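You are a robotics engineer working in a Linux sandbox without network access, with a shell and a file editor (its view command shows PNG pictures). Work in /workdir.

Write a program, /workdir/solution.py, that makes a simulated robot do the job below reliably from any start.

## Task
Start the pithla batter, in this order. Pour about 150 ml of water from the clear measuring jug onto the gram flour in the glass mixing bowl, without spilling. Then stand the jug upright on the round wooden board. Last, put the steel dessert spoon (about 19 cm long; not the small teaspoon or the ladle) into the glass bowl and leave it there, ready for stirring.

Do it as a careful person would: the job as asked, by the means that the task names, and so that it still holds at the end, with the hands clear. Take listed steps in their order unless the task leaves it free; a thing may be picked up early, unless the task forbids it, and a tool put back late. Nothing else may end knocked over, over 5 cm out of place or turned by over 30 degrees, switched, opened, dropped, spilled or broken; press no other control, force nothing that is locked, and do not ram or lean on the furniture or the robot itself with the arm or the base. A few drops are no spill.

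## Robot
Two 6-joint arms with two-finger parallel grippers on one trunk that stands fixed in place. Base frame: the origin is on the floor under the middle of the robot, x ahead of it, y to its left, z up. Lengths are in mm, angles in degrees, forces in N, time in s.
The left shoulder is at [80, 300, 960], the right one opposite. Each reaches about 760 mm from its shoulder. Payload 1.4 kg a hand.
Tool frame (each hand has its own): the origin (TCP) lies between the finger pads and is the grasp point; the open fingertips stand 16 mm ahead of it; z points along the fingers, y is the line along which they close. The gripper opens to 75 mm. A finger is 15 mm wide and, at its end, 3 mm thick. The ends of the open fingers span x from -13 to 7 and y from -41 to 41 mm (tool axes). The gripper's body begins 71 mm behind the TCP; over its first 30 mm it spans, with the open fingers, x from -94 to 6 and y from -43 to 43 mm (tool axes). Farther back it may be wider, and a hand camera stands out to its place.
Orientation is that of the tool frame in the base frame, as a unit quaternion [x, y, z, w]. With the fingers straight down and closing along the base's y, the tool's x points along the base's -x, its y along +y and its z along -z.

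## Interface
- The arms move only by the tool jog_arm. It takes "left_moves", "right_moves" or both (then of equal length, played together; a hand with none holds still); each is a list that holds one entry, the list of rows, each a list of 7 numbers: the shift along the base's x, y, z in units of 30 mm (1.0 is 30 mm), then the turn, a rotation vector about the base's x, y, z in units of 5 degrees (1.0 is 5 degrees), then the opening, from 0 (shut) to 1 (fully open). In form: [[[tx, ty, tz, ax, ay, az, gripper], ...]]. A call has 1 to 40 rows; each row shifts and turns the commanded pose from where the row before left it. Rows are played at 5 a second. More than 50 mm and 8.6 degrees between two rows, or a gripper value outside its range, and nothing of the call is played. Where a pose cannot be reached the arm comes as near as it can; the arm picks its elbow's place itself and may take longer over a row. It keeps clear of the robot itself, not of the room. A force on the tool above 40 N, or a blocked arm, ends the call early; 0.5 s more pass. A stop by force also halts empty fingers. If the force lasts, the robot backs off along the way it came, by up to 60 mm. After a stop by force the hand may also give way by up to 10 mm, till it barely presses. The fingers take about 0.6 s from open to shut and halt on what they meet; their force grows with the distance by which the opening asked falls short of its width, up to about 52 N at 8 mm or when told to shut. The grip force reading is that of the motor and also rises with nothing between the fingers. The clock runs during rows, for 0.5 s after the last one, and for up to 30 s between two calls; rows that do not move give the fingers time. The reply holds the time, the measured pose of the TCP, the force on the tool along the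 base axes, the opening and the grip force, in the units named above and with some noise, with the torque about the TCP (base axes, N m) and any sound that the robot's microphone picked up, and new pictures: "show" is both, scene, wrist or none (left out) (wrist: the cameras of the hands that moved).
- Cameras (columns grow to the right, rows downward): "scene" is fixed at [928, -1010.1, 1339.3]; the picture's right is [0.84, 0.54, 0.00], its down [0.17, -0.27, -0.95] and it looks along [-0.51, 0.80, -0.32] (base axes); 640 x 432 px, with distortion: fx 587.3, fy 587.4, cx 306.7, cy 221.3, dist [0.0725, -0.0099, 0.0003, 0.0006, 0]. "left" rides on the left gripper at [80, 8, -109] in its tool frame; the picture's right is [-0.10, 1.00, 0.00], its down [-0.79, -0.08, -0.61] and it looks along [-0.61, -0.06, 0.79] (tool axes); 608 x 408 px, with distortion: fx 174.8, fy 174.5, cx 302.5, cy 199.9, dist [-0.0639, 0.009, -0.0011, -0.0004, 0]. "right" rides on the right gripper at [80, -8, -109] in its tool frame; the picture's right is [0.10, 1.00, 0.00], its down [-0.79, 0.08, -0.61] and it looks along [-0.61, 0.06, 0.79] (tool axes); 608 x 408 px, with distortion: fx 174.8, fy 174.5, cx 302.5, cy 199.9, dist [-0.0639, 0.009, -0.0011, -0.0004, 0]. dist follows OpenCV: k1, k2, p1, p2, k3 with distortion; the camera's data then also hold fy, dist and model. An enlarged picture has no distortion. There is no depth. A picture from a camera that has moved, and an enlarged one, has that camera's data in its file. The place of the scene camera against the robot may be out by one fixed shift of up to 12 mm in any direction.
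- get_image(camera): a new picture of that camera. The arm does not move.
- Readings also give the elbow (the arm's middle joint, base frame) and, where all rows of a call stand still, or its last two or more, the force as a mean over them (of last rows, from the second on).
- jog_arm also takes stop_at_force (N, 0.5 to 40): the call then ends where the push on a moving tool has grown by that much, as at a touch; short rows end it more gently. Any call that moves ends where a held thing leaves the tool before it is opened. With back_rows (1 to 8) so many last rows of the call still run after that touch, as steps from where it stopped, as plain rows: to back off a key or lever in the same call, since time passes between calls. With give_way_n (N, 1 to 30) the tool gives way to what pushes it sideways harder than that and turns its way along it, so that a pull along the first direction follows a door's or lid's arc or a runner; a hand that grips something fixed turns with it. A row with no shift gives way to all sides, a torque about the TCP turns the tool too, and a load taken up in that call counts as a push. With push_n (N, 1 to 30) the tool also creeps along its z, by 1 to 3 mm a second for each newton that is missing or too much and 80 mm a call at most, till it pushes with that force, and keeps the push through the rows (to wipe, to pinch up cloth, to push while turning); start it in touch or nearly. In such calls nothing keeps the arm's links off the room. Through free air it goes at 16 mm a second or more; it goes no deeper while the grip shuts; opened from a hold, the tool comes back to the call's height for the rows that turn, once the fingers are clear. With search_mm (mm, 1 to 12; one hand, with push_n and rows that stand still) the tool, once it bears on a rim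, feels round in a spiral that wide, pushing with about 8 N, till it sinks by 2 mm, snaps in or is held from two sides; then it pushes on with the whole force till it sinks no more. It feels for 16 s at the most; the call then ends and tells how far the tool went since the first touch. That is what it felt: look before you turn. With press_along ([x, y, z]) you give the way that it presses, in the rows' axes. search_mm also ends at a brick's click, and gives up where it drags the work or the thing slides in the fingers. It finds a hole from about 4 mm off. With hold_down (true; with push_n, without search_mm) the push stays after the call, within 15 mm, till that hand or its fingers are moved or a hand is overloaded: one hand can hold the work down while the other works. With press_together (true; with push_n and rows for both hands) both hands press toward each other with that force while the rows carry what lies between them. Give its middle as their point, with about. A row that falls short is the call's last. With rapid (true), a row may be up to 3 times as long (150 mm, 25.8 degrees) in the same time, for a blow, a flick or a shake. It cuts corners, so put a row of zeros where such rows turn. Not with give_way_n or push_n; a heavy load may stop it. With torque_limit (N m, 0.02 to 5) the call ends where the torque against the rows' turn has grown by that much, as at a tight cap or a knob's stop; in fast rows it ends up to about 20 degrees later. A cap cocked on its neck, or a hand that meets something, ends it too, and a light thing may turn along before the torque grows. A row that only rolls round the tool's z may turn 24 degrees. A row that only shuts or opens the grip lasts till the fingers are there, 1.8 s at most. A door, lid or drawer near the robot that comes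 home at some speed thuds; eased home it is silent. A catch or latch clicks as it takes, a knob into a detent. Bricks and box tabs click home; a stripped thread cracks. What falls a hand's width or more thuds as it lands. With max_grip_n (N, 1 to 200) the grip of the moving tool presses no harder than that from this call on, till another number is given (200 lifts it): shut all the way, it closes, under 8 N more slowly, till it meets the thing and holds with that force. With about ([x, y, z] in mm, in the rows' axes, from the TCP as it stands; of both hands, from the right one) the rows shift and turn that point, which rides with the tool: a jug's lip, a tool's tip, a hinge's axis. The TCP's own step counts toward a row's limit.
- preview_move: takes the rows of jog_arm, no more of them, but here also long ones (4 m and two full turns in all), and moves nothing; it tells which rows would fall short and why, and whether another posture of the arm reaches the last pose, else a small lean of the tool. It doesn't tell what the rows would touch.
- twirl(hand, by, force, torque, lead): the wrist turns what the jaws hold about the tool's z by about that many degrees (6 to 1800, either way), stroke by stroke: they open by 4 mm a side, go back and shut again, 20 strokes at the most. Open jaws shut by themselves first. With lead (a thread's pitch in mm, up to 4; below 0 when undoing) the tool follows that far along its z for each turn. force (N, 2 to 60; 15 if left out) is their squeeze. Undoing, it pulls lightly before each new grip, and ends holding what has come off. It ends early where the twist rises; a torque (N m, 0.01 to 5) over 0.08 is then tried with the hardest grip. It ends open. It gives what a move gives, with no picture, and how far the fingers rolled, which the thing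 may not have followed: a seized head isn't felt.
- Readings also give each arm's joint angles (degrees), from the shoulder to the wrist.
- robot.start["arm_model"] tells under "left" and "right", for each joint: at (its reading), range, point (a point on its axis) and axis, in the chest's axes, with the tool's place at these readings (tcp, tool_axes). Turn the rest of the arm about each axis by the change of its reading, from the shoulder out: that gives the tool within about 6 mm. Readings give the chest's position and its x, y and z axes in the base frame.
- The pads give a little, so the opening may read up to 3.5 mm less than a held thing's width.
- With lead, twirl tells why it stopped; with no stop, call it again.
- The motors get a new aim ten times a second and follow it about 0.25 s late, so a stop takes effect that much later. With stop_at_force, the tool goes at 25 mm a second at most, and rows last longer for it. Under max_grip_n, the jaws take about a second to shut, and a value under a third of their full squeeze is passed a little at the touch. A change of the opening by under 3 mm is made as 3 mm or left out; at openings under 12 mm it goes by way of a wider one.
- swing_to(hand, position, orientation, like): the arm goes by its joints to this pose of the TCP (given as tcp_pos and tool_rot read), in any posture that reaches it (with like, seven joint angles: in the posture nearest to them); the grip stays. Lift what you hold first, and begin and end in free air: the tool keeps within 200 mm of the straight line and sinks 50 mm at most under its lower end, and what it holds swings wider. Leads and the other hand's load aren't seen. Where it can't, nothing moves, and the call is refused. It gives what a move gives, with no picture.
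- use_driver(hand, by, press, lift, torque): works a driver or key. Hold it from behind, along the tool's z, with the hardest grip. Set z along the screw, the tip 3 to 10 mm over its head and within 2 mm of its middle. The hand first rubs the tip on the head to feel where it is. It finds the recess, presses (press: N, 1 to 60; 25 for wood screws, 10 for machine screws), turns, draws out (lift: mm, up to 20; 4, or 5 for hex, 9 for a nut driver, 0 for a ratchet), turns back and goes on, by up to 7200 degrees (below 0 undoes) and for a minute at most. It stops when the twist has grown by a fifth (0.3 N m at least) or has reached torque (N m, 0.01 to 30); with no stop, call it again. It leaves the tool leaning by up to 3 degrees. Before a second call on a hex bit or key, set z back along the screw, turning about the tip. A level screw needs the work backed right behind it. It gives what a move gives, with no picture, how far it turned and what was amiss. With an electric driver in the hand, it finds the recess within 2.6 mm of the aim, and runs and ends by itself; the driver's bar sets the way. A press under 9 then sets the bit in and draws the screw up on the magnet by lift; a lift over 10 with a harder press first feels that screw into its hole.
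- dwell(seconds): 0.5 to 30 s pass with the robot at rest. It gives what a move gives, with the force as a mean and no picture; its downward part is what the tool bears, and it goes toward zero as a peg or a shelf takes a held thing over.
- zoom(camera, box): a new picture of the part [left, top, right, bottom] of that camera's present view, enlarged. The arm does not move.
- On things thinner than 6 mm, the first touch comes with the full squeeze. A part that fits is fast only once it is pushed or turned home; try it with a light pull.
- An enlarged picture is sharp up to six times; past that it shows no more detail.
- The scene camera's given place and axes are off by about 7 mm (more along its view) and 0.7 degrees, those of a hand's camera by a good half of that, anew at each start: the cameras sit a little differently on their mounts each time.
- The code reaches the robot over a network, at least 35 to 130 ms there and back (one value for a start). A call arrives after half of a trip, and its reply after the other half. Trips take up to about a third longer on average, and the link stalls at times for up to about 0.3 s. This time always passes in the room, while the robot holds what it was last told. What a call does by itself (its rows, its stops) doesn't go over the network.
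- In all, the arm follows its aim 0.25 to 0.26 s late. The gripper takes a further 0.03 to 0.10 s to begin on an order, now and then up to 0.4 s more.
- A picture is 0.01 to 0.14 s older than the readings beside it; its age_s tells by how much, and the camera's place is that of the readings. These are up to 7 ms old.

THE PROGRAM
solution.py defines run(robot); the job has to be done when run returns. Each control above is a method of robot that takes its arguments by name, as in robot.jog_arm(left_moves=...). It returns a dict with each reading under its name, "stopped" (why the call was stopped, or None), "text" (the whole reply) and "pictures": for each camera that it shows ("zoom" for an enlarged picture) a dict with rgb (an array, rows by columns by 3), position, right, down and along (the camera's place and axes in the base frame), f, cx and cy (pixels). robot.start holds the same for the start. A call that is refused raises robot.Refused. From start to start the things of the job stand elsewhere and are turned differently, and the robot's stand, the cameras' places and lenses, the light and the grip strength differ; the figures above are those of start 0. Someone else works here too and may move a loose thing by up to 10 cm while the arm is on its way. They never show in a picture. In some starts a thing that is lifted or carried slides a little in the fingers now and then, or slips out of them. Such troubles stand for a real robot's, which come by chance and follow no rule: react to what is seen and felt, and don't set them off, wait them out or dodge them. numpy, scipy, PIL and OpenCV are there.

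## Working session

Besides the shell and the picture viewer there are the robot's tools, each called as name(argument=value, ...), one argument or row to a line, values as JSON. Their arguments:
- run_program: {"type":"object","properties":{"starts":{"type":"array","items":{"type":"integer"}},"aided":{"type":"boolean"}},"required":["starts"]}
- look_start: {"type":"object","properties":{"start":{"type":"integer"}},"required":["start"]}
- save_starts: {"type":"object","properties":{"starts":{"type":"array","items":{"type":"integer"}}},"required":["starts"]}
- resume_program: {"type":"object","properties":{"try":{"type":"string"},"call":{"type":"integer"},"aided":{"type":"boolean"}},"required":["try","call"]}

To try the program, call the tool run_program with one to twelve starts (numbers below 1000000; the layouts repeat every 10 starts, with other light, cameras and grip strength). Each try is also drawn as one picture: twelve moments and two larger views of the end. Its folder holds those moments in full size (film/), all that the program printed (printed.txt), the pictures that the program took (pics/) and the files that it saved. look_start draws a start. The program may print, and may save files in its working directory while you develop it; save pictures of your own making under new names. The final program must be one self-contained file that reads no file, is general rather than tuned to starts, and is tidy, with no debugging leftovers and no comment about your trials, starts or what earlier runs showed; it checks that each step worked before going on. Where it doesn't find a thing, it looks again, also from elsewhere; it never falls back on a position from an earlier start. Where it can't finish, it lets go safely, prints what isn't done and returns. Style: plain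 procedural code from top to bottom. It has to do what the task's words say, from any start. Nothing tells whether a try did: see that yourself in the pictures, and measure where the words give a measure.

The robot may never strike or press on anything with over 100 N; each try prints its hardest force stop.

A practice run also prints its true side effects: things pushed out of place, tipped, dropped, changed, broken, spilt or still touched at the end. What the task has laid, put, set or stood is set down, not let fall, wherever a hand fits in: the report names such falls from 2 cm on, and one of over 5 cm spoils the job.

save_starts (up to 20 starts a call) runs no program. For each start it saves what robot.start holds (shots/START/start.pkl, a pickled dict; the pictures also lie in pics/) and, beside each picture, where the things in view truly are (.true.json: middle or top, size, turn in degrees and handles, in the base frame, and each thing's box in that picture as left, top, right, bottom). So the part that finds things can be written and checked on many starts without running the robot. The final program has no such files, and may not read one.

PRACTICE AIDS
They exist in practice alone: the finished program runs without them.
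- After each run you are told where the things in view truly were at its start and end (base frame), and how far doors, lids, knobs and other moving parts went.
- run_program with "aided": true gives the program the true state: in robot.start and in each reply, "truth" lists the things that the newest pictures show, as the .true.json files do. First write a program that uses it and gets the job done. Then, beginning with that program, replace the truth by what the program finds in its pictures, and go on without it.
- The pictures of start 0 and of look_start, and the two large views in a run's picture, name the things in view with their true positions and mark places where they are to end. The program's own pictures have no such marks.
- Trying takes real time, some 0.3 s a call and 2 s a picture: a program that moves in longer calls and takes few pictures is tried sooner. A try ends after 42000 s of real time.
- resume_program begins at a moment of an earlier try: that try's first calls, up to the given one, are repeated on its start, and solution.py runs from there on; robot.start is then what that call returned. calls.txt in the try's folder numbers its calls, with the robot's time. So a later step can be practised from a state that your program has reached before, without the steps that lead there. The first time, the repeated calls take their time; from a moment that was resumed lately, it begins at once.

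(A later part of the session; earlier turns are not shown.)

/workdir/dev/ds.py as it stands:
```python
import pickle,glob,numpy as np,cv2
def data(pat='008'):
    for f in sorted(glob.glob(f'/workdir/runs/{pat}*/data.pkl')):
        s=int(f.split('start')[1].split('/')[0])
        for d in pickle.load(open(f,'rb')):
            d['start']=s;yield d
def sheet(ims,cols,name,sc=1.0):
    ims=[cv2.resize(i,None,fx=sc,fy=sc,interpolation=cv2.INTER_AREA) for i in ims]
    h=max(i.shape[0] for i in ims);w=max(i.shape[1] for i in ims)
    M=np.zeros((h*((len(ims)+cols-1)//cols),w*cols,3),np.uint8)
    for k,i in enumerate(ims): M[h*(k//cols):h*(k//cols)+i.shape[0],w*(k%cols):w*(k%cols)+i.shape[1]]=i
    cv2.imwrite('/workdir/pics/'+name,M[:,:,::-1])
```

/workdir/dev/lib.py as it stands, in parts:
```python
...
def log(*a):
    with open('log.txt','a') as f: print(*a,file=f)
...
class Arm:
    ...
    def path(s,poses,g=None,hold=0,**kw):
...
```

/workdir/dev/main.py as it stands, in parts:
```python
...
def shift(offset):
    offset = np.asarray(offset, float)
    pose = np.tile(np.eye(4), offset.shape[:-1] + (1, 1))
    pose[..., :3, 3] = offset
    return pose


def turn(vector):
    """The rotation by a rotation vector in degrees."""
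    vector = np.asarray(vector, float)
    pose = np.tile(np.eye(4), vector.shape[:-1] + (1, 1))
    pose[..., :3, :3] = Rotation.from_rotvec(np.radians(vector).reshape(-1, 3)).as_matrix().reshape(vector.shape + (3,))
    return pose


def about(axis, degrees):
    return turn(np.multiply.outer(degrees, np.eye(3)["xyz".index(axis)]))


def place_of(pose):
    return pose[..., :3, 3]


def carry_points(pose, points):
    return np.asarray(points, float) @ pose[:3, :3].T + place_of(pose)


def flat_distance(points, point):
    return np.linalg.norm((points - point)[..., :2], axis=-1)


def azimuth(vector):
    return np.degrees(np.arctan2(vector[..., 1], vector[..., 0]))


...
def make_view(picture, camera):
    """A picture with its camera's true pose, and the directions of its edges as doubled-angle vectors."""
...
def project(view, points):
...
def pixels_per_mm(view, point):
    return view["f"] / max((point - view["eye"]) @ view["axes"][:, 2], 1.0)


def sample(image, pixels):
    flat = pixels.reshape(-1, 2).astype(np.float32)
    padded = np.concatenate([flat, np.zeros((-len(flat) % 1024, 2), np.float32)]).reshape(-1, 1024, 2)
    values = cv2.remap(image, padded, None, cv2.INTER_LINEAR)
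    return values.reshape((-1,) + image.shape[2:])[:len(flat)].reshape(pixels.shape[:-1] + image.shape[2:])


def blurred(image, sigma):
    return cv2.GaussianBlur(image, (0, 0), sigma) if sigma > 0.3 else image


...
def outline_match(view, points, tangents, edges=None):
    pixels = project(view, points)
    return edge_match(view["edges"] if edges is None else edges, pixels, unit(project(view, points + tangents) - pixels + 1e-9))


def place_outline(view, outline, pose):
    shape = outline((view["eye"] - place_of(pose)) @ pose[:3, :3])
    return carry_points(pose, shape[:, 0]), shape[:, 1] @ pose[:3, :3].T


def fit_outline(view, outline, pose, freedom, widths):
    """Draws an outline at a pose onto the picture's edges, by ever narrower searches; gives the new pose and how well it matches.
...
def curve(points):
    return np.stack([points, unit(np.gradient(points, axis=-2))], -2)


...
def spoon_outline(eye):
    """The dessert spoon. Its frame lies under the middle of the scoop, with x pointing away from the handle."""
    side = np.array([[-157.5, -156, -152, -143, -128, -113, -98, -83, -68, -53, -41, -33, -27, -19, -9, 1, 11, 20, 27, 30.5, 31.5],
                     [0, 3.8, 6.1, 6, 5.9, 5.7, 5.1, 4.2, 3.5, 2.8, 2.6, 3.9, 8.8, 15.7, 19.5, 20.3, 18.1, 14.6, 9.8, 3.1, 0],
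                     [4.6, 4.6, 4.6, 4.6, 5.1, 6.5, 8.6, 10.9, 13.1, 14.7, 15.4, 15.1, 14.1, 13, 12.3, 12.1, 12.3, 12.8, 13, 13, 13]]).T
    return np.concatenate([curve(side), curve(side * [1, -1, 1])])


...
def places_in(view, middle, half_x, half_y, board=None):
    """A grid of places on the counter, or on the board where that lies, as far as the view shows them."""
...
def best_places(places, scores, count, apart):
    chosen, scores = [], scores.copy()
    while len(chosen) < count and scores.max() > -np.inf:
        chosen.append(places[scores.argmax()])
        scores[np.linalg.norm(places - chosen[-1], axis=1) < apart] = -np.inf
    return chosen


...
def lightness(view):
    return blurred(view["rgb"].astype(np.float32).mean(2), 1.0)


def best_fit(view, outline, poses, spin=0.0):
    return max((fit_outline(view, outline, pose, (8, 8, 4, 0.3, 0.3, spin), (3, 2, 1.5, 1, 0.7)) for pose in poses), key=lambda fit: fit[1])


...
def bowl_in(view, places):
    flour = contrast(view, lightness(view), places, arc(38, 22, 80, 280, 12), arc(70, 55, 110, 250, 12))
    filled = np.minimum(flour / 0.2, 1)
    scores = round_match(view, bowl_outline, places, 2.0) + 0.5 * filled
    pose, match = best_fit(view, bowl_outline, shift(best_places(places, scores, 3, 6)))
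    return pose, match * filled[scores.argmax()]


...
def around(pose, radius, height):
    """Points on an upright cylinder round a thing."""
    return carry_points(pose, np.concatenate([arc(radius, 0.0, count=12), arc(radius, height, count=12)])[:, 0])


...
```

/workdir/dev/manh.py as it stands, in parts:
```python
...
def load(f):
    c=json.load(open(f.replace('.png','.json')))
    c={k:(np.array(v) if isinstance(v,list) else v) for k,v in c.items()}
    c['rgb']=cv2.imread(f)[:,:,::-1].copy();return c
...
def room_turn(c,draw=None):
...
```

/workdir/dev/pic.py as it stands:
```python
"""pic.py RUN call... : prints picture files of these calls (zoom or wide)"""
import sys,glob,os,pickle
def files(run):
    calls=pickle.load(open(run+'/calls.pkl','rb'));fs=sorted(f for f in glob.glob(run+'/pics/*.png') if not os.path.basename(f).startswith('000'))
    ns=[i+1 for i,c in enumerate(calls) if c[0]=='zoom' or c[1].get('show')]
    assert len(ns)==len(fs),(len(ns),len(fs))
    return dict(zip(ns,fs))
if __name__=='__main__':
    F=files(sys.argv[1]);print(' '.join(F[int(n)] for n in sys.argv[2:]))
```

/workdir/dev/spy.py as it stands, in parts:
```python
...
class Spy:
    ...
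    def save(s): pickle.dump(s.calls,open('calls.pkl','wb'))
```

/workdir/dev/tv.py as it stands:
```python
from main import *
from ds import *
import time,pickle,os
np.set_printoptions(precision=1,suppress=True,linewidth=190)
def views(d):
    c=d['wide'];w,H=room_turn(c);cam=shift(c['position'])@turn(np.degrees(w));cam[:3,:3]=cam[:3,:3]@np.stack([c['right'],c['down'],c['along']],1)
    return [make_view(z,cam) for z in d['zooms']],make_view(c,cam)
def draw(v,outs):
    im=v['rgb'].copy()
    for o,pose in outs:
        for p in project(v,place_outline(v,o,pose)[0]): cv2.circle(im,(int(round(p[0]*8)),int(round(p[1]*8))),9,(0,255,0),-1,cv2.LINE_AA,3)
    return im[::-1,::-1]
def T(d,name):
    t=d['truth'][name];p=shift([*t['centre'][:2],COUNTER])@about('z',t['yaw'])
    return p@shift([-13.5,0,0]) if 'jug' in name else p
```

```bash
cd /workdir/dev
cat > rl.py <<'E'
from tv import *
import glob,json,sys
from manh import load
from pic import files
NAMES={'jug':'measuring jug','bowl':'glass mixing bowl','board':'round rolling board','spoon':'spoon'}
def looks(run,lo=0,hi=9999):
    """list of dict(n,side,wide file,zoom files,truth,reply)"""
    C=pickle.load(open(run+'/calls.pkl','rb'));F=files(run);out=[];truth={}
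    for n,(name,k,r) in enumerate(C,1):
        for t in r.get('truth') or []: truth[t['name']]=t
        if n not in F: continue
        if name=='zoom': out[-1]['z'].append(F[n]);out[-1]['zn'].append(n)
        else: out.append(dict(n=n,side='left' if 'left_moves' in k else 'right',w=F[n],z=[],zn=[],truth=dict(truth),reply=r,run=run))
    return [o for o in out if lo<=o['n']<=hi]
def V(o):
    c=load(o['w']);f=o['w']+'.turn.npy'
    if not os.path.exists(f): np.save(f,room_turn(c)[0])
    cam=shift(c['position'])@turn(np.degrees(np.load(f)));cam[:3,:3]=cam[:3,:3]@np.stack([c['right'],c['down'],c['along']],1)
    return make_view(c,cam),[make_view(load(z),cam) for z in o['z']]
def TP(o,name):
    t=o['truth'].get(NAMES[name])
    return None if t is None else shift([*t['centre'][:2],850])@about('z',t['yaw'])@shift([{'jug':-13.5,'spoon':63}.get(name,0),0,0])
def tagged(run,word):
    ns=[int(l.split()[0]) for l in open(run+'/log.txt') if word in l and l.split()[0].isdigit()]
    return [o for o in looks(run) if o['zn'] and o['zn'][-1] in ns]
def sheet2(ims,cols,name='a.png',sc=1.0):
    ims=[cv2.resize(np.ascontiguousarray(i),None,fx=sc,fy=sc,interpolation=cv2.INTER_AREA) for i in ims];ims+=[ims[0]*0]*(-len(ims)%cols)
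    cv2.imwrite('/workdir/pics/'+name,np.vstack([np.hstack(ims[i:i+cols]) for i in range(0,len(ims),cols)])[:,:,::-1])
E
cd ..; grep -h "spot . b" runs/01[12]_*/log.txt | grep -c None; grep "spot . b" runs/01[12]_*/log.txt | grep None | cut -c10-100; grep -h "spot . bowl" runs/01[12]_*/log.txt | awk '{print $7}' | sort -n | uniq -c | tr '\n' ' '; echo;  grep -h "spot . board" runs/01[12]_*/log.txt | awk '{print $7}' | sort -n | uniq -c | tr '\n' ' '; echo; grep -h "spot . b" runs/01[12]_*/log.txt | grep -o "d(.*)" | tr -d 'd()' | awk -F, '{d=sqrt($1*$1+$2*$2); if(d>17)print}' | tr '\n' ' '; grep -A4 "PICK spoon" runs/012_start[489]/log.txt | grep "PICK\|grip" | cut -c10-120;  grep "see_spoon\|touch" runs/012_start[489]/log.txt | tail -22 | cut -c10-120
```

```text
6
start0/log.txt: 32  48.9 spot l board 0.58 0.56 0.52 0.56 0.55 0.65 None
start3/log.txt:143 176.0 spot r bowl 0.51 0.51 0.44 0.54 0.39 0.39 None
start1/log.txt: 79  95.7 spot r bowl 0.43 0.49 0.42 0.47 0.41 0.46 None
start5/log.txt: 93 113.5 spot r bowl 0.45 0.44 0.43 0.45 0.36 0.46 None
start5/log.txt:124 151.7 spot r bowl 0.41 0.53 0.35 0.39 0.29 0.45 None
start9/log.txt: 54  72.1 spot l board 0.66 0.66 0.46 0.65 0.38 0.51 None
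      1 0.44       1 0.49       1 0.51       1 0.53       1 0.54       1 0.56       4 0.63       2 0.64       2 0.66       5 0.67       6 0.68       2 0.69       5 0.70       7 0.71       3 0.72       7 0.73      12 0.74       9 0.75       5 0.76       9 0.77      10 0.78       9 0.79       4 0.80       3 0.81       2 0.82 
      1 0.56       1 0.66       1 0.71       2 0.78       1 0.79       1 0.80       1 0.83       2 0.84       2 0.85       1 0.86       3 0.88       1 0.89       5 0.97       3 0.98      26 0.99       2 1.00 
9,17 start4/log.txt:221 281.7 PICK spoon left [-68.   0.  18.] [0.42, 0.19, -0.89] room 51
start4/log.txt-238 300.1 grip 6.1
start8/log.txt:122 156.8 PICK spoon right [-88.   0.  18.] [0.57, -0.17, -0.8] room 17
start8/log.txt-146 183.9 grip 7.8
start9/log.txt:212 268.4 PICK spoon left [-68.   0.  17.] [0.09, -0.0, -1.0] room 29
start9/log.txt-232 292.6 grip 7.3
start4/log.txt:208 264.8 touch True from 1045 to 1027 thing z 876 [4.3 0.2 1.4]
start4/log.txt:224 286.2 see_spoon 0.78 (464,260,854)-1 d(-6,-12)0 slope -0
start4/log.txt:228 290.6 see_spoon 0.89 (466,260,848)-1 d(-4,-13)0 slope -0
start4/log.txt:236 297.7 touch True from 878 to 869  [-2.4  0.6  9.4]
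start4/log.txt:243 310.7 see_spoon 0.31 (382,70,999)-121 d(-14,0)-2 slope 25
start4/log.txt:254 322.1 touch True from 937 to 930 thing z 880 [ 6.4 -3.6  4.6]
start4/log.txt:260 333.0 see_spoon 0.53 (444,77,881)-124 d(-6,13)-2 slope 31
start8/log.txt:109 139.7 touch True from 1018 to 1006 thing z 878 [ 5.8 -2.2  1.9]
start8/log.txt:125 163.2 see_spoon 0.87 (549,123,858)23 d(1,-5)-1 slope -0
start8/log.txt:131 170.1 see_spoon 0.78 (551,121,858)24 d(4,-6)-0 slope -0
start8/log.txt:144 181.5 touch True from 887 to 875  [2.7 4.4 4.3]
start8/log.txt:151 193.5 see_spoon 0.32 (343,-42,999)91 d(8,-13)-0 slope 28
start8/log.txt:165 208.5 touch True from 945 to 930 thing z 870 [4.7 2.3 4.2]
start8/log.txt:171 219.0 see_spoon 0.50 (481,-34,868)96 d(-8,2)5 slope 27
start9/log.txt: 73  88.7 touch True from 1002 to 980 thing z 852 [1.6 2.7 5.4]
start9/log.txt:199 252.5 touch True from 1025 to 1002 thing z 871 [4.2 2.6 4.6]
start9/log.txt:215 275.5 see_spoon 0.89 (464,393,852)-60 d(-14,1)0 slope 0
start9/log.txt:220 281.6 see_spoon 0.85 (464,391,852)-60 d(-15,-1)-0 slope 0
start9/log.txt:230 290.2 touch True from 881 to 867  [2.9 3.2 7.3]
start9/log.txt:237 306.1 see_spoon 0.80 (431,198,997)122 d(15,-12)-0 slope 31
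start9/log.txt:256 323.0 touch True from 938 to 918 thing z 868 [ 4.9 -1.1  5.5]
start9/log.txt:262 332.1 see_spoon 0.58 (457,189,865)118 d(16,-7)-1 slope 34
```

```bash
cd /workdir; python3 - <<'E'
import sys;sys.path.insert(0,'dev')
from rl import *
ims=[]
for run,n in (('012_start1',79),('012_start5',93),('011_start3',143),('011_start0',32)):
    o=[o for o in looks('runs/'+run) if n in o['zn']][0];w,z=V(o);ims.append(z[0]['rgb'][::-1,::-1])
for run,n in (('012_start4',260),('012_start9',262)):
    o=[o for o in looks('runs/'+run) if n in o['zn']][0];w,z=V(o);ims.append(z[0]['rgb'][::-1,::-1])
sheet2(ims,2)
E
```

```text
(no output)
```

View /workdir/pics/a.png

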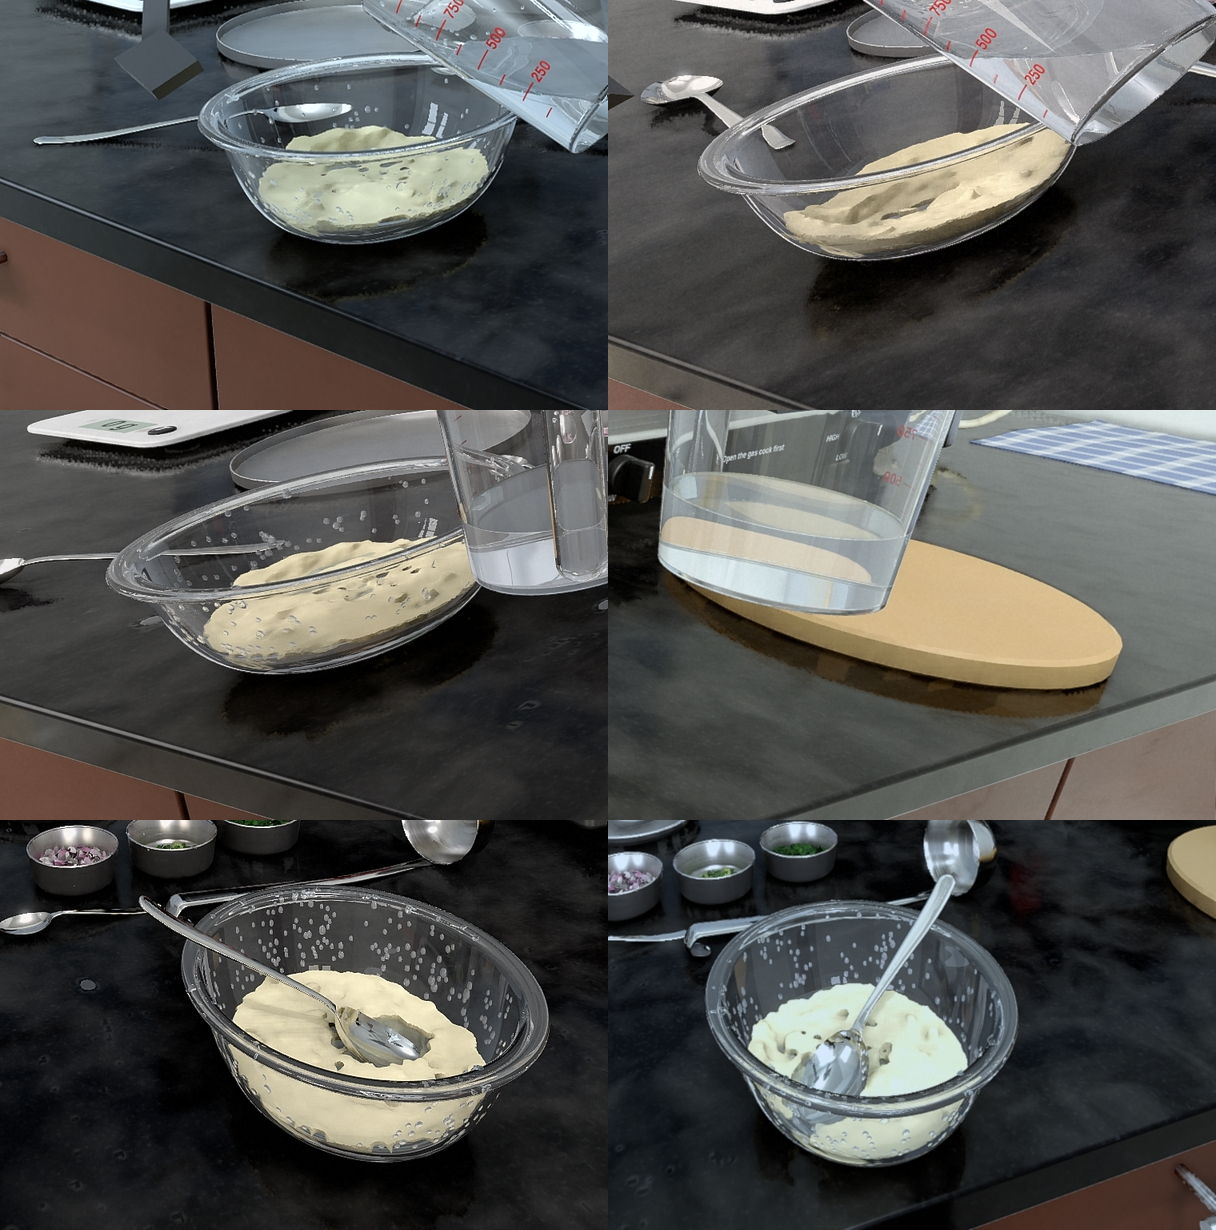

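```bash
cd /workdir/dev; cat > t_sp.py <<'E'
from rl import *
import main
def flipped(eye):
    shape=spoon_outline(eye)[:,0]
    shape[:,2]=FL[0]+FL[1]*shape[:,0]-shape[:,2]
    return np.concatenate([curve(h) for h in np.split(shape,2)])
FL=[14.5,-0.02]
def spoon_marks():
    """Points along the spoon, and for each two points on the counter beside it; at the ends these lie beyond the spoon."""
    along = np.array([-150, -150, -136, -122, -108, -94, -80, -66, -52, -14, 0, 14, 20.0])
    aside = np.interp(along, (-52, -14, 0, 20), (14, 28, 30, 26))
    beyond = np.zeros(len(along)); 
    marks = np.array([[[x, y, 10.0] for y in (0, w, -w)] for x, w in zip(along, aside)])
    marks[0, 1:, :2], marks[-1, 1:, :2] = (-172, 0), (46, 0)
    return marks
def ridge(values):
    """values: ..., marks, 3"""
    inside, outside = values[..., 0], values[..., 1:].max(-1)
    return np.clip((inside - outside) / (inside + outside + 20) / 0.2, 0, 1)
def spoon_in2(view, places):
    low = places.min(0) - [180, 180, -10]
    x, y = np.meshgrid(*(np.arange(0, size + 361, 2.0) for size in np.ptp(places, axis=0)[:2]), indexing="ij")
    above = cv2.dilate(sample(lightness(view), project(view, low + np.dstack([x, y, 0 * x]))), np.ones((3, 3), np.uint8))
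    turns = about("z", np.arange(0, 360, 4.0))
    scores=[]
    for t in turns:
        cells = np.rint(carry_points(t, spoon_marks()) / 2).astype(int) + 90
        scores.append(ridge(np.moveaxis(np.array([[above[i:i + len(x) - 180:2, j:j + x.shape[1] - 180:2] for i, j, _ in mark] for mark in cells]),(0,1),(2,3))).mean(-1))
    cell = np.rint((places - places.min(0)) / 4).astype(int)
    scores = np.array(scores)[:, cell[:, 0], cell[:, 1]]
    out=[]
    for place in best_places(np.column_stack([places,1e-6*np.arange(len(places))]), scores.max(0), 4, 12):
        k=round(place[3]*1e6);p=shift(place[:3])@turns[scores[:,k].argmax()]
        for name,o in (('up',spoon_outline),('down',flipped)):
            q,m=best_fit(view,o,[p],4.0);out.append((q,m,scores[:,k].max(),name))
    return max(out,key=lambda f:f[1]+f[2])
if __name__=='__main__':
  for run in ['011_start0','011_start2','011_start3']+['012_start%d'%k for k in (1,4,5,6,8,9)]:
    for o in tagged('../runs/'+run,' spoon 0')[:11]:
        if not any(l.split()[0]==str(o['zn'][-1]) and 'spot' in l for l in open(o['run']+'/log.txt')): continue
        w,zs=V(o);t=time.time();sign=1 if o['side']=='left' else -1
        pl=places_in(w,(540,180*sign),220,580);q,m,r,name=spoon_in2(w,pl);T=TP(o,'spoon');t=time.time()-t
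        s=''
        for z in zs:
            near=places_in(z,q[:3,3],20,20)
            if len(near)>60 and (project(z,carry_points(q,[-140,0,0]))>0).all():
                q2,m2,r2,n2=spoon_in2(z,near);s+=' z:%.2f %.2f %s %.0f'%(m2,r2,n2,flat_distance(q2[:3,3],T[:3,3]))
        print(run[-6:],o['n'],o['side'][0],'%.2f %.2f'%(m,r),name,'OK ' if flat_distance(q[:3,3],T[:3,3])<25 else q[:2,3].round(),s,'%.1fs'%t)
E
python3 t_sp.py
```

```text
start0 137 l 0.88 1.00 up OK   z:0.94 1.00 up 5 0.6s
start2 176 l 0.89 1.00 up OK   z:0.93 1.00 up 5 0.4s
start3 220 l 0.79 1.00 up OK   z:0.81 1.00 up 3 0.6s
start1 174 l 0.78 1.00 up OK   z:0.84 1.00 up 12 0.4s
start1 189 l 0.51 0.93 up [397. 613.]  z:0.49 0.94 down 409 0.5s
start1 193 r 0.69 0.88 up [747.  34.]  z:0.48 0.93 up 264 z:0.50 0.93 down 268 z:0.51 0.93 down 268 0.5s
start1 198 l 0.65 0.80 up OK   z:0.49 0.80 up 10 z:0.51 0.78 up 10 0.4s
start1 204 r 0.69 0.95 up [735.  63.]  z:0.55 0.93 down 266 z:0.51 0.94 up 209 z:0.48 0.94 up 212 0.5s
start1 210 l 0.50 0.91 up OK   z:0.55 0.84 up 4 0.3s
start1 216 r 0.72 0.95 down [754.  45.]  z:0.53 0.95 up 237 z:0.55 0.95 up 237 z:0.50 0.95 up 235 0.3s
start1 222 l 0.43 0.94 down [421. 541.]  0.3s
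start1 228 r 0.74 0.96 down [755.  31.]  z:0.62 0.92 up 268 z:0.58 0.93 up 268 z:0.61 0.92 up 267 0.3s
start1 234 l 0.74 1.00 up OK   z:0.71 1.00 down 27 z:0.74 1.00 up 5 0.3s
start1 240 r 0.64 0.91 up [748.  58.]  z:0.57 0.93 up 244 z:0.59 0.93 up 243 z:0.56 0.93 down 278 0.3s
start4 218 l 0.93 1.00 up OK   z:0.91 1.00 up 10 0.3s
start5 223 l 0.93 1.00 up OK   z:0.92 1.00 up 8 0.3s
start5 247 l 0.83 1.00 up OK   z:0.76 1.00 down 15 0.3s
start5 251 r 0.72 0.94 down [655.  72.]  z:0.41 0.93 up 539 z:0.43 0.94 down 553 z:0.44 0.93 up 538 0.3s
start5 256 l 0.78 0.95 up [681. 380.]  z:0.64 0.93 up 292 z:0.63 0.92 up 292 0.3s
start5 262 r 0.54 0.92 down [653. 184.]  z:0.46 0.92 up 413 0.3s
start5 268 l 0.30 1.00 up [332.  31.]  0.3s
start5 274 r 0.69 0.93 down [647.  76.]  z:0.54 0.93 up 520 0.3s
start5 280 l 0.73 0.99 up OK   z:0.75 0.98 up 14 0.3s
start5 286 r 0.61 1.00 up [645. 182.]  z:0.54 1.00 up 429 z:0.55 1.00 up 422 0.3s
start5 292 l 0.80 1.00 down OK   z:0.80 1.00 down 23 0.4s
start5 298 r 0.57 0.92 up [655. 208.]  z:0.45 0.94 up 408 0.4s
start6 168 l 0.73 1.00 up OK   z:0.85 1.00 up 9 0.4s
start6 209 l 0.55 0.91 down [406. -21.]  z:0.50 0.84 down 175 0.4s
start6 213 r 0.57 0.86 up [ 396. -167.]  z:0.51 0.86 down 290 0.4s
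start6 218 l 0.49 0.83 up [420. -51.]  z:0.46 0.77 down 176 z:0.52 0.77 up 187 z:0.45 0.77 down 176 0.3s
start6 224 r 0.48 0.82 down [ 435. -158.]  0.3s
start6 230 l 0.49 0.86 down [417. 673.]  0.4s
start6 236 r 0.35 0.89 down [ 370. -572.]  0.3s
start6 242 l 0.33 0.91 down [720. 220.]  z:0.43 0.92 down 224 z:0.42 0.92 down 218 0.4s
start6 248 r 0.31 0.93 down [ 673. -577.]  0.3s
start6 254 l 0.49 0.85 down [423. 722.]  z:0.50 0.79 up 664 z:0.50 0.80 up 663 0.4s
start6 260 r 0.42 0.86 up [ 419. -244.]  z:0.39 0.77 down 345 z:0.41 0.77 down 347 0.4s
start8 119 l 0.85 1.00 up OK   z:0.87 1.00 up 1 0.4s
start9 209 l 0.87 1.00 up OK   z:0.92 1.00 up 9 0.4s
```

```bash
cd /workdir/dev; cat > t_fl.py <<'E'
import t_sp
from t_sp import *
os_=[o for o in looks('../runs/012_start5') if o['n'] in (247,280,292)];res={}
for o in os_:
    w,zs=V(o);T=TP(o,'spoon');print(o['truth']['spoon'])
    z=next(z for z in zs if (project(z,carry_points(T,[-140,0,0]))>0).all())
    for a in (12,15,18,21):
        for b in (-0.12,-0.08,-0.04,0,0.04,0.08):
            t_sp.FL[:]=a,b;res.setdefault((a,b),[]).append(best_fit(z,flipped,[T,shift([8,0,0])@T,shift([0,8,0])@T,shift([0,-8,0])@T],4.0)[1])
for k,v in sorted(res.items(),key=lambda kv:-sum(kv[1]))[:8]: print(k,np.round(v,2).tolist())
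E
python3 t_fl.py
```

```text
{'name': 'spoon', 'centre': [481.0, 516.0, 859.0], 'size': [189.0, 39.0, 18.0], 'yaw': 107.0, 'tilt': 14, 'foot_top_z': [845.0, 873.0], 'handles': [[489.0, 491.0, 859.0]]}
{'name': 'spoon', 'centre': [481.0, 516.0, 859.0], 'size': [189.0, 39.0, 18.0], 'yaw': 107.0, 'tilt': 14, 'foot_top_z': [845.0, 873.0], 'handles': [[489.0, 491.0, 859.0]]}
{'name': 'spoon', 'centre': [481.0, 516.0, 859.0], 'size': [189.0, 39.0, 18.0], 'yaw': 107.0, 'tilt': 14, 'foot_top_z': [845.0, 873.0], 'handles': [[489.0, 491.0, 859.0]]}
(15, 0) [0.74, 0.21, 0.81]
(18, 0) [0.72, 0.22, 0.8]
(18, 0.04) [0.77, 0.19, 0.77]
(21, 0.08) [0.79, 0.2, 0.74]
(21, 0.04) [0.79, 0.17, 0.76]
(18, 0.08) [0.79, 0.17, 0.75]
(15, -0.04) [0.68, 0.21, 0.79]
(21, 0) [0.77, 0.22, 0.69]
```

```bash
cd /workdir/dev; cat > t_sp.py <<'E'
from rl import *
SPOON_SIDE=spoon_outline(None)[:21,0]
def shape(arch):
    side=SPOON_SIDE*[1,1,arch]+[0,0,9-9*arch]
    return lambda eye: np.concatenate([curve(side), curve(side * [1, -1, 1])])
def fit_spoon(view,pose,freedom,widths):
    return max((fit_outline(view,shape(a),pose,freedom,widths) for a in (1,-1)),key=lambda f:f[1])
def spoon_marks():
    """Pairs of a point on the spoon and a point on the counter next to it."""
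    sides = [[(x, y * side), (x, out * side)] for side in (-1, 1) for x, y, out in
             ((-148, 0, 15), (-128, 0, 15), (-108, 0, 15), (-88, 0, 14), (-68, 0, 14), (-48, 0, 14), (-10, 9, 30), (10, 9, 28))]
    return np.array(sides + [[(-148, 0), (-174, 0)], [(-148, 0), (-184, 0)], [(18, 0), (46, 0)]], float)
SAT=0.3
def spoon_in2(view, places):
    low = places.min(0) - [190, 190, -10]
    x, y = np.meshgrid(*(np.arange(0, size + 381, 2.0) for size in np.ptp(places, axis=0)[:2]), indexing="ij")
    above = cv2.dilate(sample(np.log(lightness(view)+10), project(view, low + np.dstack([x, y, 0 * x]))), np.ones((3, 3), np.uint8))
    turns = about("z", np.arange(0, 360, 3.0))
    scores=[]
    for t in turns:
        cells = np.rint(spoon_marks() @ t[:2,:2].T / 2).astype(int) + 95
        v=np.array([[above[i:i + len(x) - 190:2, j:j + x.shape[1] - 190:2] for i, j in mark] for mark in cells])
        c=np.clip((v[:,0]-v[:,1])/0.6,0,1)
        side=np.minimum(c[:8],c[8:16])
        scores.append(0.45*side[:6].mean(0)+0.2*side[6:].mean(0)+0.25*c[16:18].min(0)+0.1*c[18])
    cell = np.rint((places - places.min(0)) / 4).astype(int)
    scores = np.array(scores)[:, cell[:, 0], cell[:, 1]]
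    out=[]
    for place in best_places(np.column_stack([places,1e-6*np.arange(len(places))]), scores.max(0), 4, 10):
        k=round(place[3]*1e6);p=shift(place[:3])@turns[scores[:,k].argmax()]
        q,m=fit_spoon(view,p,(8,8,4,8,0.5,4),(3,2,1.5,1,0.7));out.append((q,m,scores[:,k].max(),''))
    return max(out,key=lambda f:f[1]+f[2])
if __name__=='__main__':
  for run in ['011_start0','011_start2','011_start3']+['012_start%d'%k for k in (1,4,5,6,8,9)]:
    for o in tagged('../runs/'+run,' spoon 0')[:11]:
        if not any(l.split()[0]==str(o['zn'][-1]) and 'spot' in l for l in open(o['run']+'/log.txt')): continue
        w,zs=V(o);t=time.time();sign=1 if o['side']=='left' else -1
        pl=places_in(w,(540,180*sign),220,580);q,m,r,name=spoon_in2(w,pl);T=TP(o,'spoon');t=time.time()-t
        s=''
        for z in zs:
            near=places_in(z,q[:3,3],20,20)
            if len(near)>60 and (project(z,carry_points(q,[-140,0,0]))>0).all():
                q2,m2,r2,n2=spoon_in2(z,near);s+=' z:%.2f %.2f %.0f'%(m2,r2,flat_distance(q2[:3,3],T[:3,3]));break
        print(run[-2:],o['n'],o['side'][0],'%.2f %.2f'%(m,r),'OK ' if flat_distance(q[:3,3],T[:3,3])<25 else q[:2,3].round(),s)
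E
python3 t_sp.py
```

```text
t0 137 l 0.90 1.00 OK   z:0.94 1.00 5
t2 176 l 0.90 1.00 OK   z:0.93 1.00 3
t3 220 l 0.82 1.00 OK   z:0.82 1.00 2
t1 174 l 0.81 1.00 OK   z:0.87 1.00 5
t1 189 l 0.56 0.87 OK   z:0.66 0.85 18
t1 193 r 0.64 0.81 [765. 179.]  z:0.78 0.91 160
t1 198 l 0.66 0.82 OK   z:0.62 0.82 12
t1 204 r 0.67 0.92 [748. 163.]  z:0.77 0.90 152
t1 210 l 0.62 0.90 [555. 374.]  z:0.44 0.76 129
t1 216 r 0.65 0.92 [762. 169.]  z:0.80 0.90 151
t1 222 l 0.46 0.83 [418. 536.] 
t1 228 r 0.79 0.91 [761. 182.]  z:0.76 0.90 170
t1 234 l 0.82 1.00 OK   z:0.93 1.00 8
t1 240 r 0.68 0.76 [759. 183.]  z:0.78 0.91 140
t4 218 l 0.93 1.00 OK   z:0.91 1.00 10
t5 223 l 0.93 1.00 OK   z:0.92 1.00 9
t5 247 l 0.90 1.00 OK   z:0.92 1.00 11
t5 251 r 0.65 0.89 [659. 199.]  z:0.75 0.91 435
t5 256 l 0.81 0.88 [693. 395.]  z:0.66 0.86 286
t5 262 r 0.53 0.90 [652. 183.]  z:0.57 0.81 430
t5 268 l 0.90 1.00 OK   z:0.93 1.00 13
t5 274 r 0.67 0.91 [649. 200.]  z:0.77 0.90 420
t5 280 l 0.74 0.96 OK   z:0.89 0.89 13
t5 286 r 0.72 0.91 [655. 232.]  z:0.72 0.90 397
t5 292 l 0.88 1.00 OK   z:0.88 1.00 13
t5 298 r 0.64 0.90 [653. 210.]  z:0.73 0.89 397
t6 168 l 0.78 1.00 OK   z:0.85 1.00 13
t6 209 l 0.51 0.82 [407. -20.]  z:0.56 0.80 174
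t6 213 r 0.56 0.81 [411. -24.]  z:0.54 0.78 166
t6 218 l 0.53 0.76 [441. -48.]  z:0.51 0.67 170
t6 224 r 0.51 0.76 [ 434. -158.] 
t6 230 l 0.51 0.76 [417. 673.] 
t6 236 r 0.33 0.82 [ 369. -524.] 
t6 242 l 0.50 0.73 [422. -75.]  z:0.48 0.71 212
t6 248 r 0.24 0.82 [342. 238.]  z:0.33 0.69 267
t6 254 l 0.50 0.81 [408. 726.]  z:0.48 0.80 658
t6 260 r 0.47 0.74 [427. -91.]  z:0.48 0.72 212
t8 119 l 0.88 1.00 OK   z:0.88 1.00 2
t9 209 l 0.89 1.00 OK   z:0.92 1.00 8
```

```bash
cd /workdir/dev; cat > t_x.py <<'E'
from t_sp import *
ims=[]
for run,ns in (('012_start1',(193,189,210)),('012_start5',(251,256,280))):
  for n in ns:
    o=looks('../runs/'+run,n,n)[0];w,zs=V(o);sign=1 if o['side']=='left' else -1
    q=spoon_in2(w,places_in(w,(540,180*sign),220,580))[0]
    for z in zs:
        near=places_in(z,q[:3,3],20,20)
        if len(near)>60 and (project(z,carry_points(q,[-140,0,0]))>0).all():
            q2=spoon_in2(z,near)[0];ims.append(draw(z,[(shape(1),q2)]));break
sheet2(ims,2)
E
python3 t_x.py
```

```text
(no output)
```

View /workdir/pics/a.png

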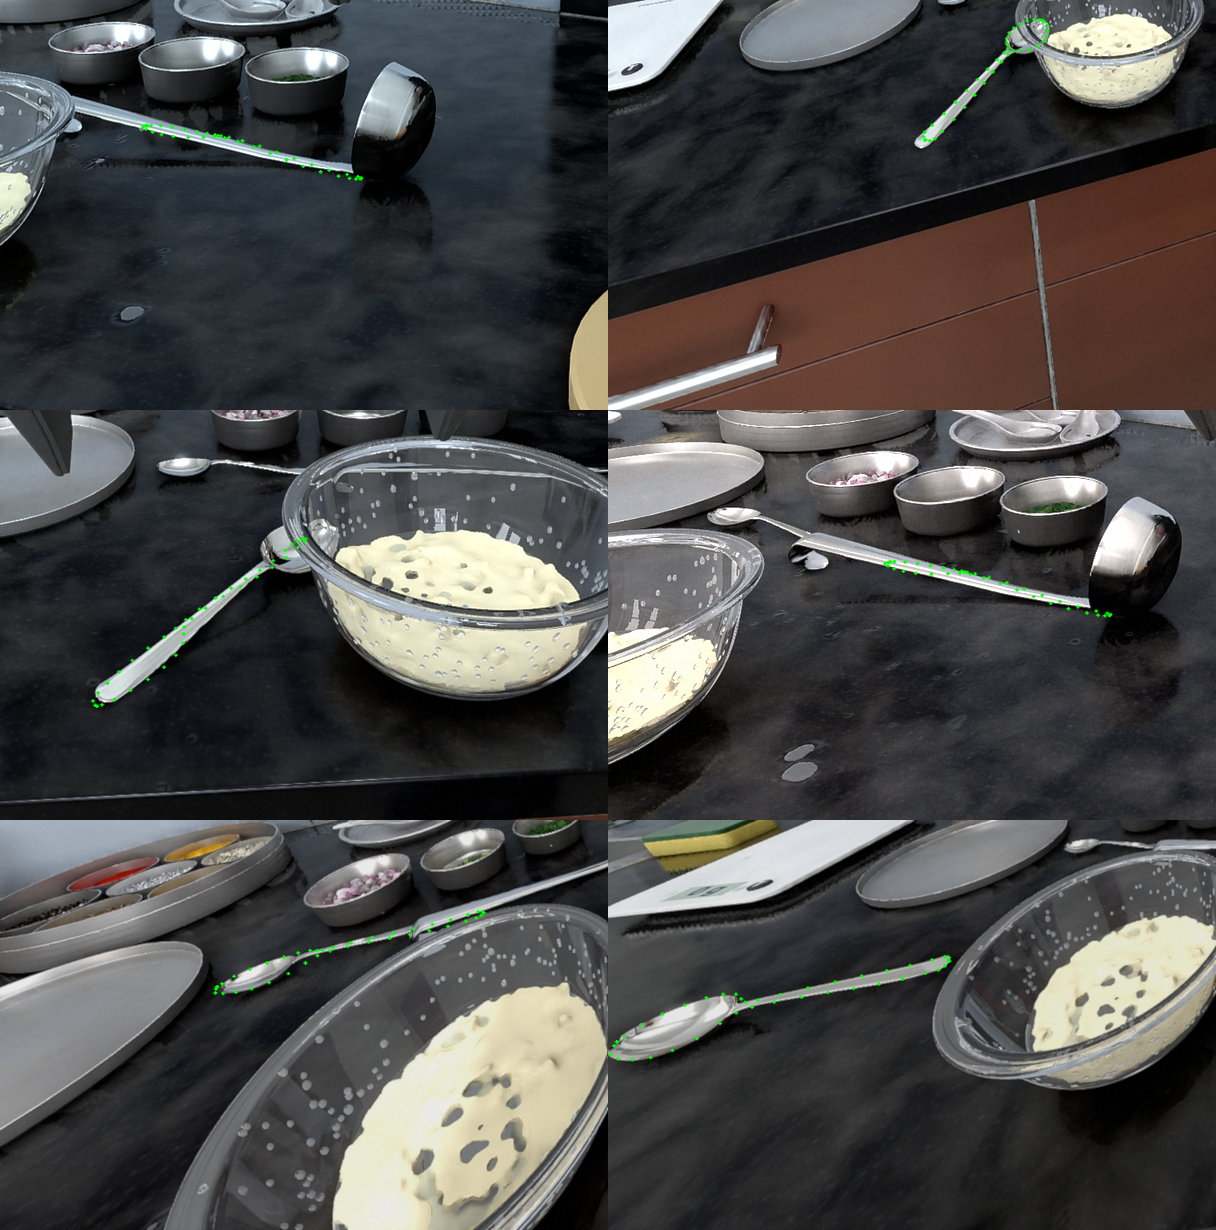

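```bash
cd /workdir/dev; python3 - <<'E'
s=open('t_sp.py').read()
s=s.replace('''    return max((fit_outline(view,shape(a),pose,freedom,widths) for a in (1,-1)),key=lambda f:f[1])''','''    fits=[]
    for a in (1,-1):
        q,_=fit_outline(view,shape(a),pose,freedom,widths)
        fits.append((q,np.average(outline_match(view,*place_outline(view,shape(a),q)),weights=0.25+np.abs(shape(a)(None)[:,1,1]))))
    return max(fits,key=lambda f:f[1])''').replace("(8,8,4,8,0.5,4)","(8,8,4,3,0.5,4)")
open('t_sp.py','w').write(s)
E
python3 t_sp.py | awk '{printf "%s | ", $0} NR%2==0{print ""}'
```

```text
t0 137 l 0.86 1.00 OK   z:0.92 1.00 6 | t2 176 l 0.88 1.00 OK   z:0.92 1.00 4 | 
t3 220 l 0.66 1.00 OK   z:0.67 1.00 3 | t1 174 l 0.71 1.00 OK   z:0.73 1.00 13 | 
t1 189 l 0.48 0.87 OK   z:0.61 0.84 16 | t1 193 r 0.46 0.81 [762. 169.]  z:0.58 0.83 161 | 
t1 198 l 0.57 0.82 OK   z:0.51 0.81 11 | t1 204 r 0.52 0.92 [748. 163.]  z:0.52 0.90 157 | 
t1 210 l 0.59 0.90 [558. 375.]  z:0.28 0.73 126 | t1 216 r 0.48 0.92 [762. 169.]  z:0.53 0.89 162 | 
t1 222 l 0.31 0.83 [419. 536.]  | t1 228 r 0.58 0.91 [762. 181.]  z:0.52 0.90 146 | 
t1 234 l 0.74 1.00 OK   z:0.87 1.00 7 | t1 240 r 0.55 0.76 [760. 183.]  z:0.61 0.90 153 | 
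t4 218 l 0.89 1.00 OK   z:0.85 1.00 10 | t5 223 l 0.89 1.00 OK   z:0.88 1.00 8 | 
t5 247 l 0.81 1.00 OK   z:0.78 1.00 9 | t5 251 r 0.50 0.89 [659. 199.]  z:0.42 0.91 418 | 
t5 256 l 0.68 0.88 [673. 261.]  z:0.54 0.90 379 | t5 262 r 0.46 0.86 [674. 373.]  z:0.49 0.83 287 | 
t5 268 l 0.79 1.00 OK   z:0.83 1.00 11 | t5 274 r 0.55 0.89 [655. 205.]  z:0.42 0.91 402 | 
t5 280 l 0.69 0.96 OK   z:0.66 0.93 13 | t5 286 r 0.53 0.94 [650. 223.]  z:0.41 0.88 408 | 
t5 292 l 0.79 1.00 OK   z:0.79 1.00 15 | t5 298 r 0.51 0.90 [654. 210.]  z:0.41 0.91 409 | 
t6 168 l 0.70 1.00 OK   z:0.79 1.00 10 | t6 209 l 0.41 0.82 [415. -18.]  z:0.37 0.77 173 | 
t6 213 r 0.41 0.81 [416. -24.]  z:0.37 0.78 166 | t6 218 l 0.44 0.76 [441. -48.]  z:0.36 0.67 171 | 
t6 224 r 0.37 0.76 [ 434. -158.]  | t6 230 l 0.38 0.75 [422. -16.]  z:0.33 0.81 163 | 
t6 236 r 0.22 0.82 [ 364. -517.]  | t6 242 l 0.34 0.80 [738. 239.]  z:0.36 0.74 240 | 
t6 248 r 0.18 0.82 [342. 238.]  z:0.14 0.70 263 | t6 254 l 0.32 0.81 [409. 726.]  z:0.38 0.79 663 | 
t6 260 r 0.37 0.74 [429. -91.]  z:0.29 0.72 206 | t8 119 l 0.81 1.00 OK   z:0.79 1.00 1 | 
t9 209 l 0.82 1.00 OK   z:0.85 1.00 9 | 
```

```bash
cd /workdir/dev; cat > t_in.py <<'E'
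from rl import *
from t_sp import shape
def fit_spoon(view,pose,freedom,widths):
    return max((fit_outline(view,shape(a),pose,freedom,widths) for a in (1,-1)),key=lambda f:f[1])
def resting(along,across):
    slope=np.degrees(np.arctan2(66,along+np.sqrt(79.5**2-across**2)))-2.7
    return shift([along,across,15])@about("y",slope)
def in_bowl(view,bowl):
    rests=np.array([resting(a,c) for a in range(-16,41,8) for c in range(-28,29,7)])
    trials=(shift(bowl)@about("z",np.arange(0,360,3.0))[:,None]@rests).reshape(-1,4,4)
    points,tangents=np.einsum("tij,pkj->ktpi",trials[:,:3,:3],spoon_outline(None))
    scores=outline_match(view,place_of(trials)[:,None]+points,tangents,blurred(view["edges"],1.0*pixels_per_mm(view,bowl))).mean(1)
    fits=[fit_spoon(view,trials[k],(4,4,4,8,2,3),(2,1.5,1,0.7)) for k in np.argsort(-scores)[:6]]
    return max(fits,key=lambda f:f[1]),scores.max()
if __name__=='__main__':
  ims=[]
  for run in ['011_start0','011_start2','011_start3']+['012_start%d'%k for k in (1,4,5,6,8,9)]:
    R='../runs/'+run;L=looks(R);bs=tagged(R,'spot l bowl')[-2:]+tagged(R,'spot r bowl')[-1:]
    cand=bs+(L[-1:] if run[-1] in '023489' else [o for o in L if o['n']>207][:14] if run[-1]=='6' else [])
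    for o in cand:
        w,zs=V(o);B=TP(o,'bowl');inb=flat_distance(TP(o,'spoon')[:3,3],B[:3,3])<50 and o['truth']['spoon']['centre'][2]<915
        for z in zs:
            near=places_in(z,B[:3,3],20,20)
            px=project(z,around(B,80,80))
            if len(near)<60 or px.min()<0 or (px>[608,408]).any(): continue
            b,m=bowl_in(z,near);t=time.time();(q,s),c=in_bowl(z,b[:3,3])
            print(run[-1],o['n'],o['side'][0],'IN ' if inb else 'out','bowl %.2f'%m,'%.2f %.2f'%(s,c),'az err %.0f'%((azimuth(q[:3,0])-o['truth']['spoon']['yaw']+180)%360-180) if inb else '','%.1fs'%(time.time()-t),end=' | ');break
    print()
E
python3 t_in.py
```

```text
0 133 l out bowl 0.75 0.72 0.33  0.2s | 0 139 l out bowl 0.76 0.76 0.31  0.1s | 0 164 r out bowl 0.78 0.76 0.55  0.1s | 0 181 l IN  bowl 0.72 0.53 0.37 az err -3 0.1s | 
2 172 l out bowl 0.72 0.61 0.35  0.1s | 2 178 l out bowl 0.72 0.53 0.34  0.1s | 2 204 r out bowl 0.67 0.67 0.53  0.1s | 2 222 l IN  bowl 0.72 0.56 0.33 az err 0 0.1s | 
3 216 l out bowl 0.79 0.69 0.30  0.1s | 3 222 l out bowl 0.78 0.61 0.30  0.1s | 3 246 r out bowl 0.69 0.78 0.67  0.1s | 
1 170 l out bowl 0.77 0.60 0.33  0.1s | 1 176 l out bowl 0.78 0.54 0.33  0.1s | 1 104 r out bowl 0.68 0.87 0.68  0.1s | 
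4 214 l out bowl 0.74 0.64 0.33  0.1s | 4 220 l out bowl 0.74 0.66 0.34  0.1s | 4 244 r out bowl 0.63 0.72 0.52  0.2s | 4 259 l IN  bowl 0.69 0.66 0.42 az err 54 0.1s | 
5 219 l out bowl 0.75 0.33 0.22  0.1s | 5 225 l out bowl 0.74 0.57 0.23  0.1s | 5 145 r out bowl 0.60 0.69 0.54  0.1s | 
6 164 l out bowl 0.66 0.52 0.35  0.1s | 6 170 l out bowl 0.68 0.60 0.36  0.1s | 6 201 r out bowl 0.68 0.67 0.53  0.1s | 6 236 r IN  bowl 0.61 0.72 0.64 az err -172 0.1s | 6 242 l IN  bowl 0.66 0.74 0.38 az err 100 0.1s | 
8 121 l out bowl 0.66 0.73 0.41  0.1s | 8 152 l out bowl 0.71 0.69 0.42  0.1s | 8 13 r out bowl 0.76 0.78 0.41  0.1s | 8 170 r IN  bowl 0.67 0.63 0.47 az err -19 0.1s | 
9 205 l out bowl 0.76 0.38 0.26  0.1s | 9 211 l out bowl 0.74 0.39 0.25  0.1s | 9 238 r out bowl 0.74 0.76 0.63  0.1s | 
```

```bash
cd /workdir/dev; cat > t_in.py <<'E'
from rl import *
IMS=[]
def in_bowl(view,bowl):
    x, y = np.meshgrid(np.arange(-56, 57, 2.0), np.arange(-56, 57, 2.0))
    colour = sample(blurred(view["rgb"].astype(np.float32), 1.0), project(view, bowl + np.dstack([x, y, 22 + 0 * x])))
    inside = np.hypot(x, y) < 52
    yellow=(colour[...,:2].mean(2)-colour[...,2])/(colour.mean(2)+20)
    flour = np.percentile(yellow[inside], 70)
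    light=colour.mean(2);fl=np.percentile(light[inside],70)
    other = (((yellow < flour - 0.06)|(light<0.7*fl)) & inside).astype(np.float32)
    disc = cv2.getStructuringElement(cv2.MORPH_ELLIPSE, (17, 17)).astype(np.float32)
    IMS.append(np.hstack([colour,np.dstack([other*255]*3)]).astype(np.uint8))
    return cv2.filter2D(other, -1, disc / disc.sum(), borderType=cv2.BORDER_CONSTANT).max()
if __name__=='__main__':
  for run in ['011_start0','011_start2','011_start3']+['012_start%d'%k for k in (1,4,5,6,8,9)]:
    R='../runs/'+run;L=looks(R);bs=tagged(R,'spot l bowl')[-1:]+tagged(R,'spot r bowl')[-1:]
    cand=bs+(L[-1:] if run[-1] in '023489' else [o for o in L if o['n']>207][:14] if run[-1]=='6' else [])
    for o in cand:
        w,zs=V(o);B=TP(o,'bowl');inb=flat_distance(TP(o,'spoon')[:3,3],B[:3,3])<50 and o['truth']['spoon']['centre'][2]<915
        for z in zs:
            near=places_in(z,B[:3,3],20,20)
            px=project(z,around(B,60,40))
            if len(near)<60 or px.min()<0 or (px>[608,408]).any(): continue
            b,m=bowl_in(z,near);s=in_bowl(z,b[:3,3]*[1,1,0]+COUNTER*UP);e=z['eye']-b[:3,3]
            print(run[-1],o['n'],o['side'][0],'IN ' if inb else 'out','el %.0f'%np.degrees(np.arctan2(e[2],np.hypot(*e[:2]))),'%.2f'%s,end=' | ');break
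    print()
  sheet2(IMS,5,sc=2)
E
python3 t_in.py
```

```text
0 139 l out el 40 0.71 | 0 164 r out el 35 0.85 | 0 181 l IN  el 40 0.96 | 
2 178 l out el 42 0.64 | 2 204 r out el 31 0.69 | 2 222 l IN  el 42 1.00 | 
3 222 l out el 46 0.61 | 3 246 r out el 27 0.46 | 3 267 l IN  el 45 1.00 | 
1 176 l out el 38 0.69 | 1 104 r out el 27 0.23 | 
4 220 l out el 42 0.62 | 4 244 r out el 34 0.65 | 4 259 l IN  el 41 0.89 | 
5 225 l out el 47 0.91 | 5 145 r out el 29 0.48 | 
6 170 l out el 36 0.39 | 6 201 r out el 29 0.91 | 6 218 l IN  el 42 0.79 | 6 230 l IN  el 35 0.34 | 6 236 r IN  el 27 0.68 | 6 242 l IN  el 41 0.94 | 6 248 r IN  el 36 0.35 | 6 260 r IN  el 22 0.92 | 6 274 l IN  el 42 0.77 | 
8 152 l out el 33 0.92 | 8 13 r out el 38 1.00 | 8 170 r IN  el 39 0.90 | 
9 211 l out el 45 0.62 | 9 238 r out el 31 0.65 | 9 261 l IN  el 45 1.00 | 
```

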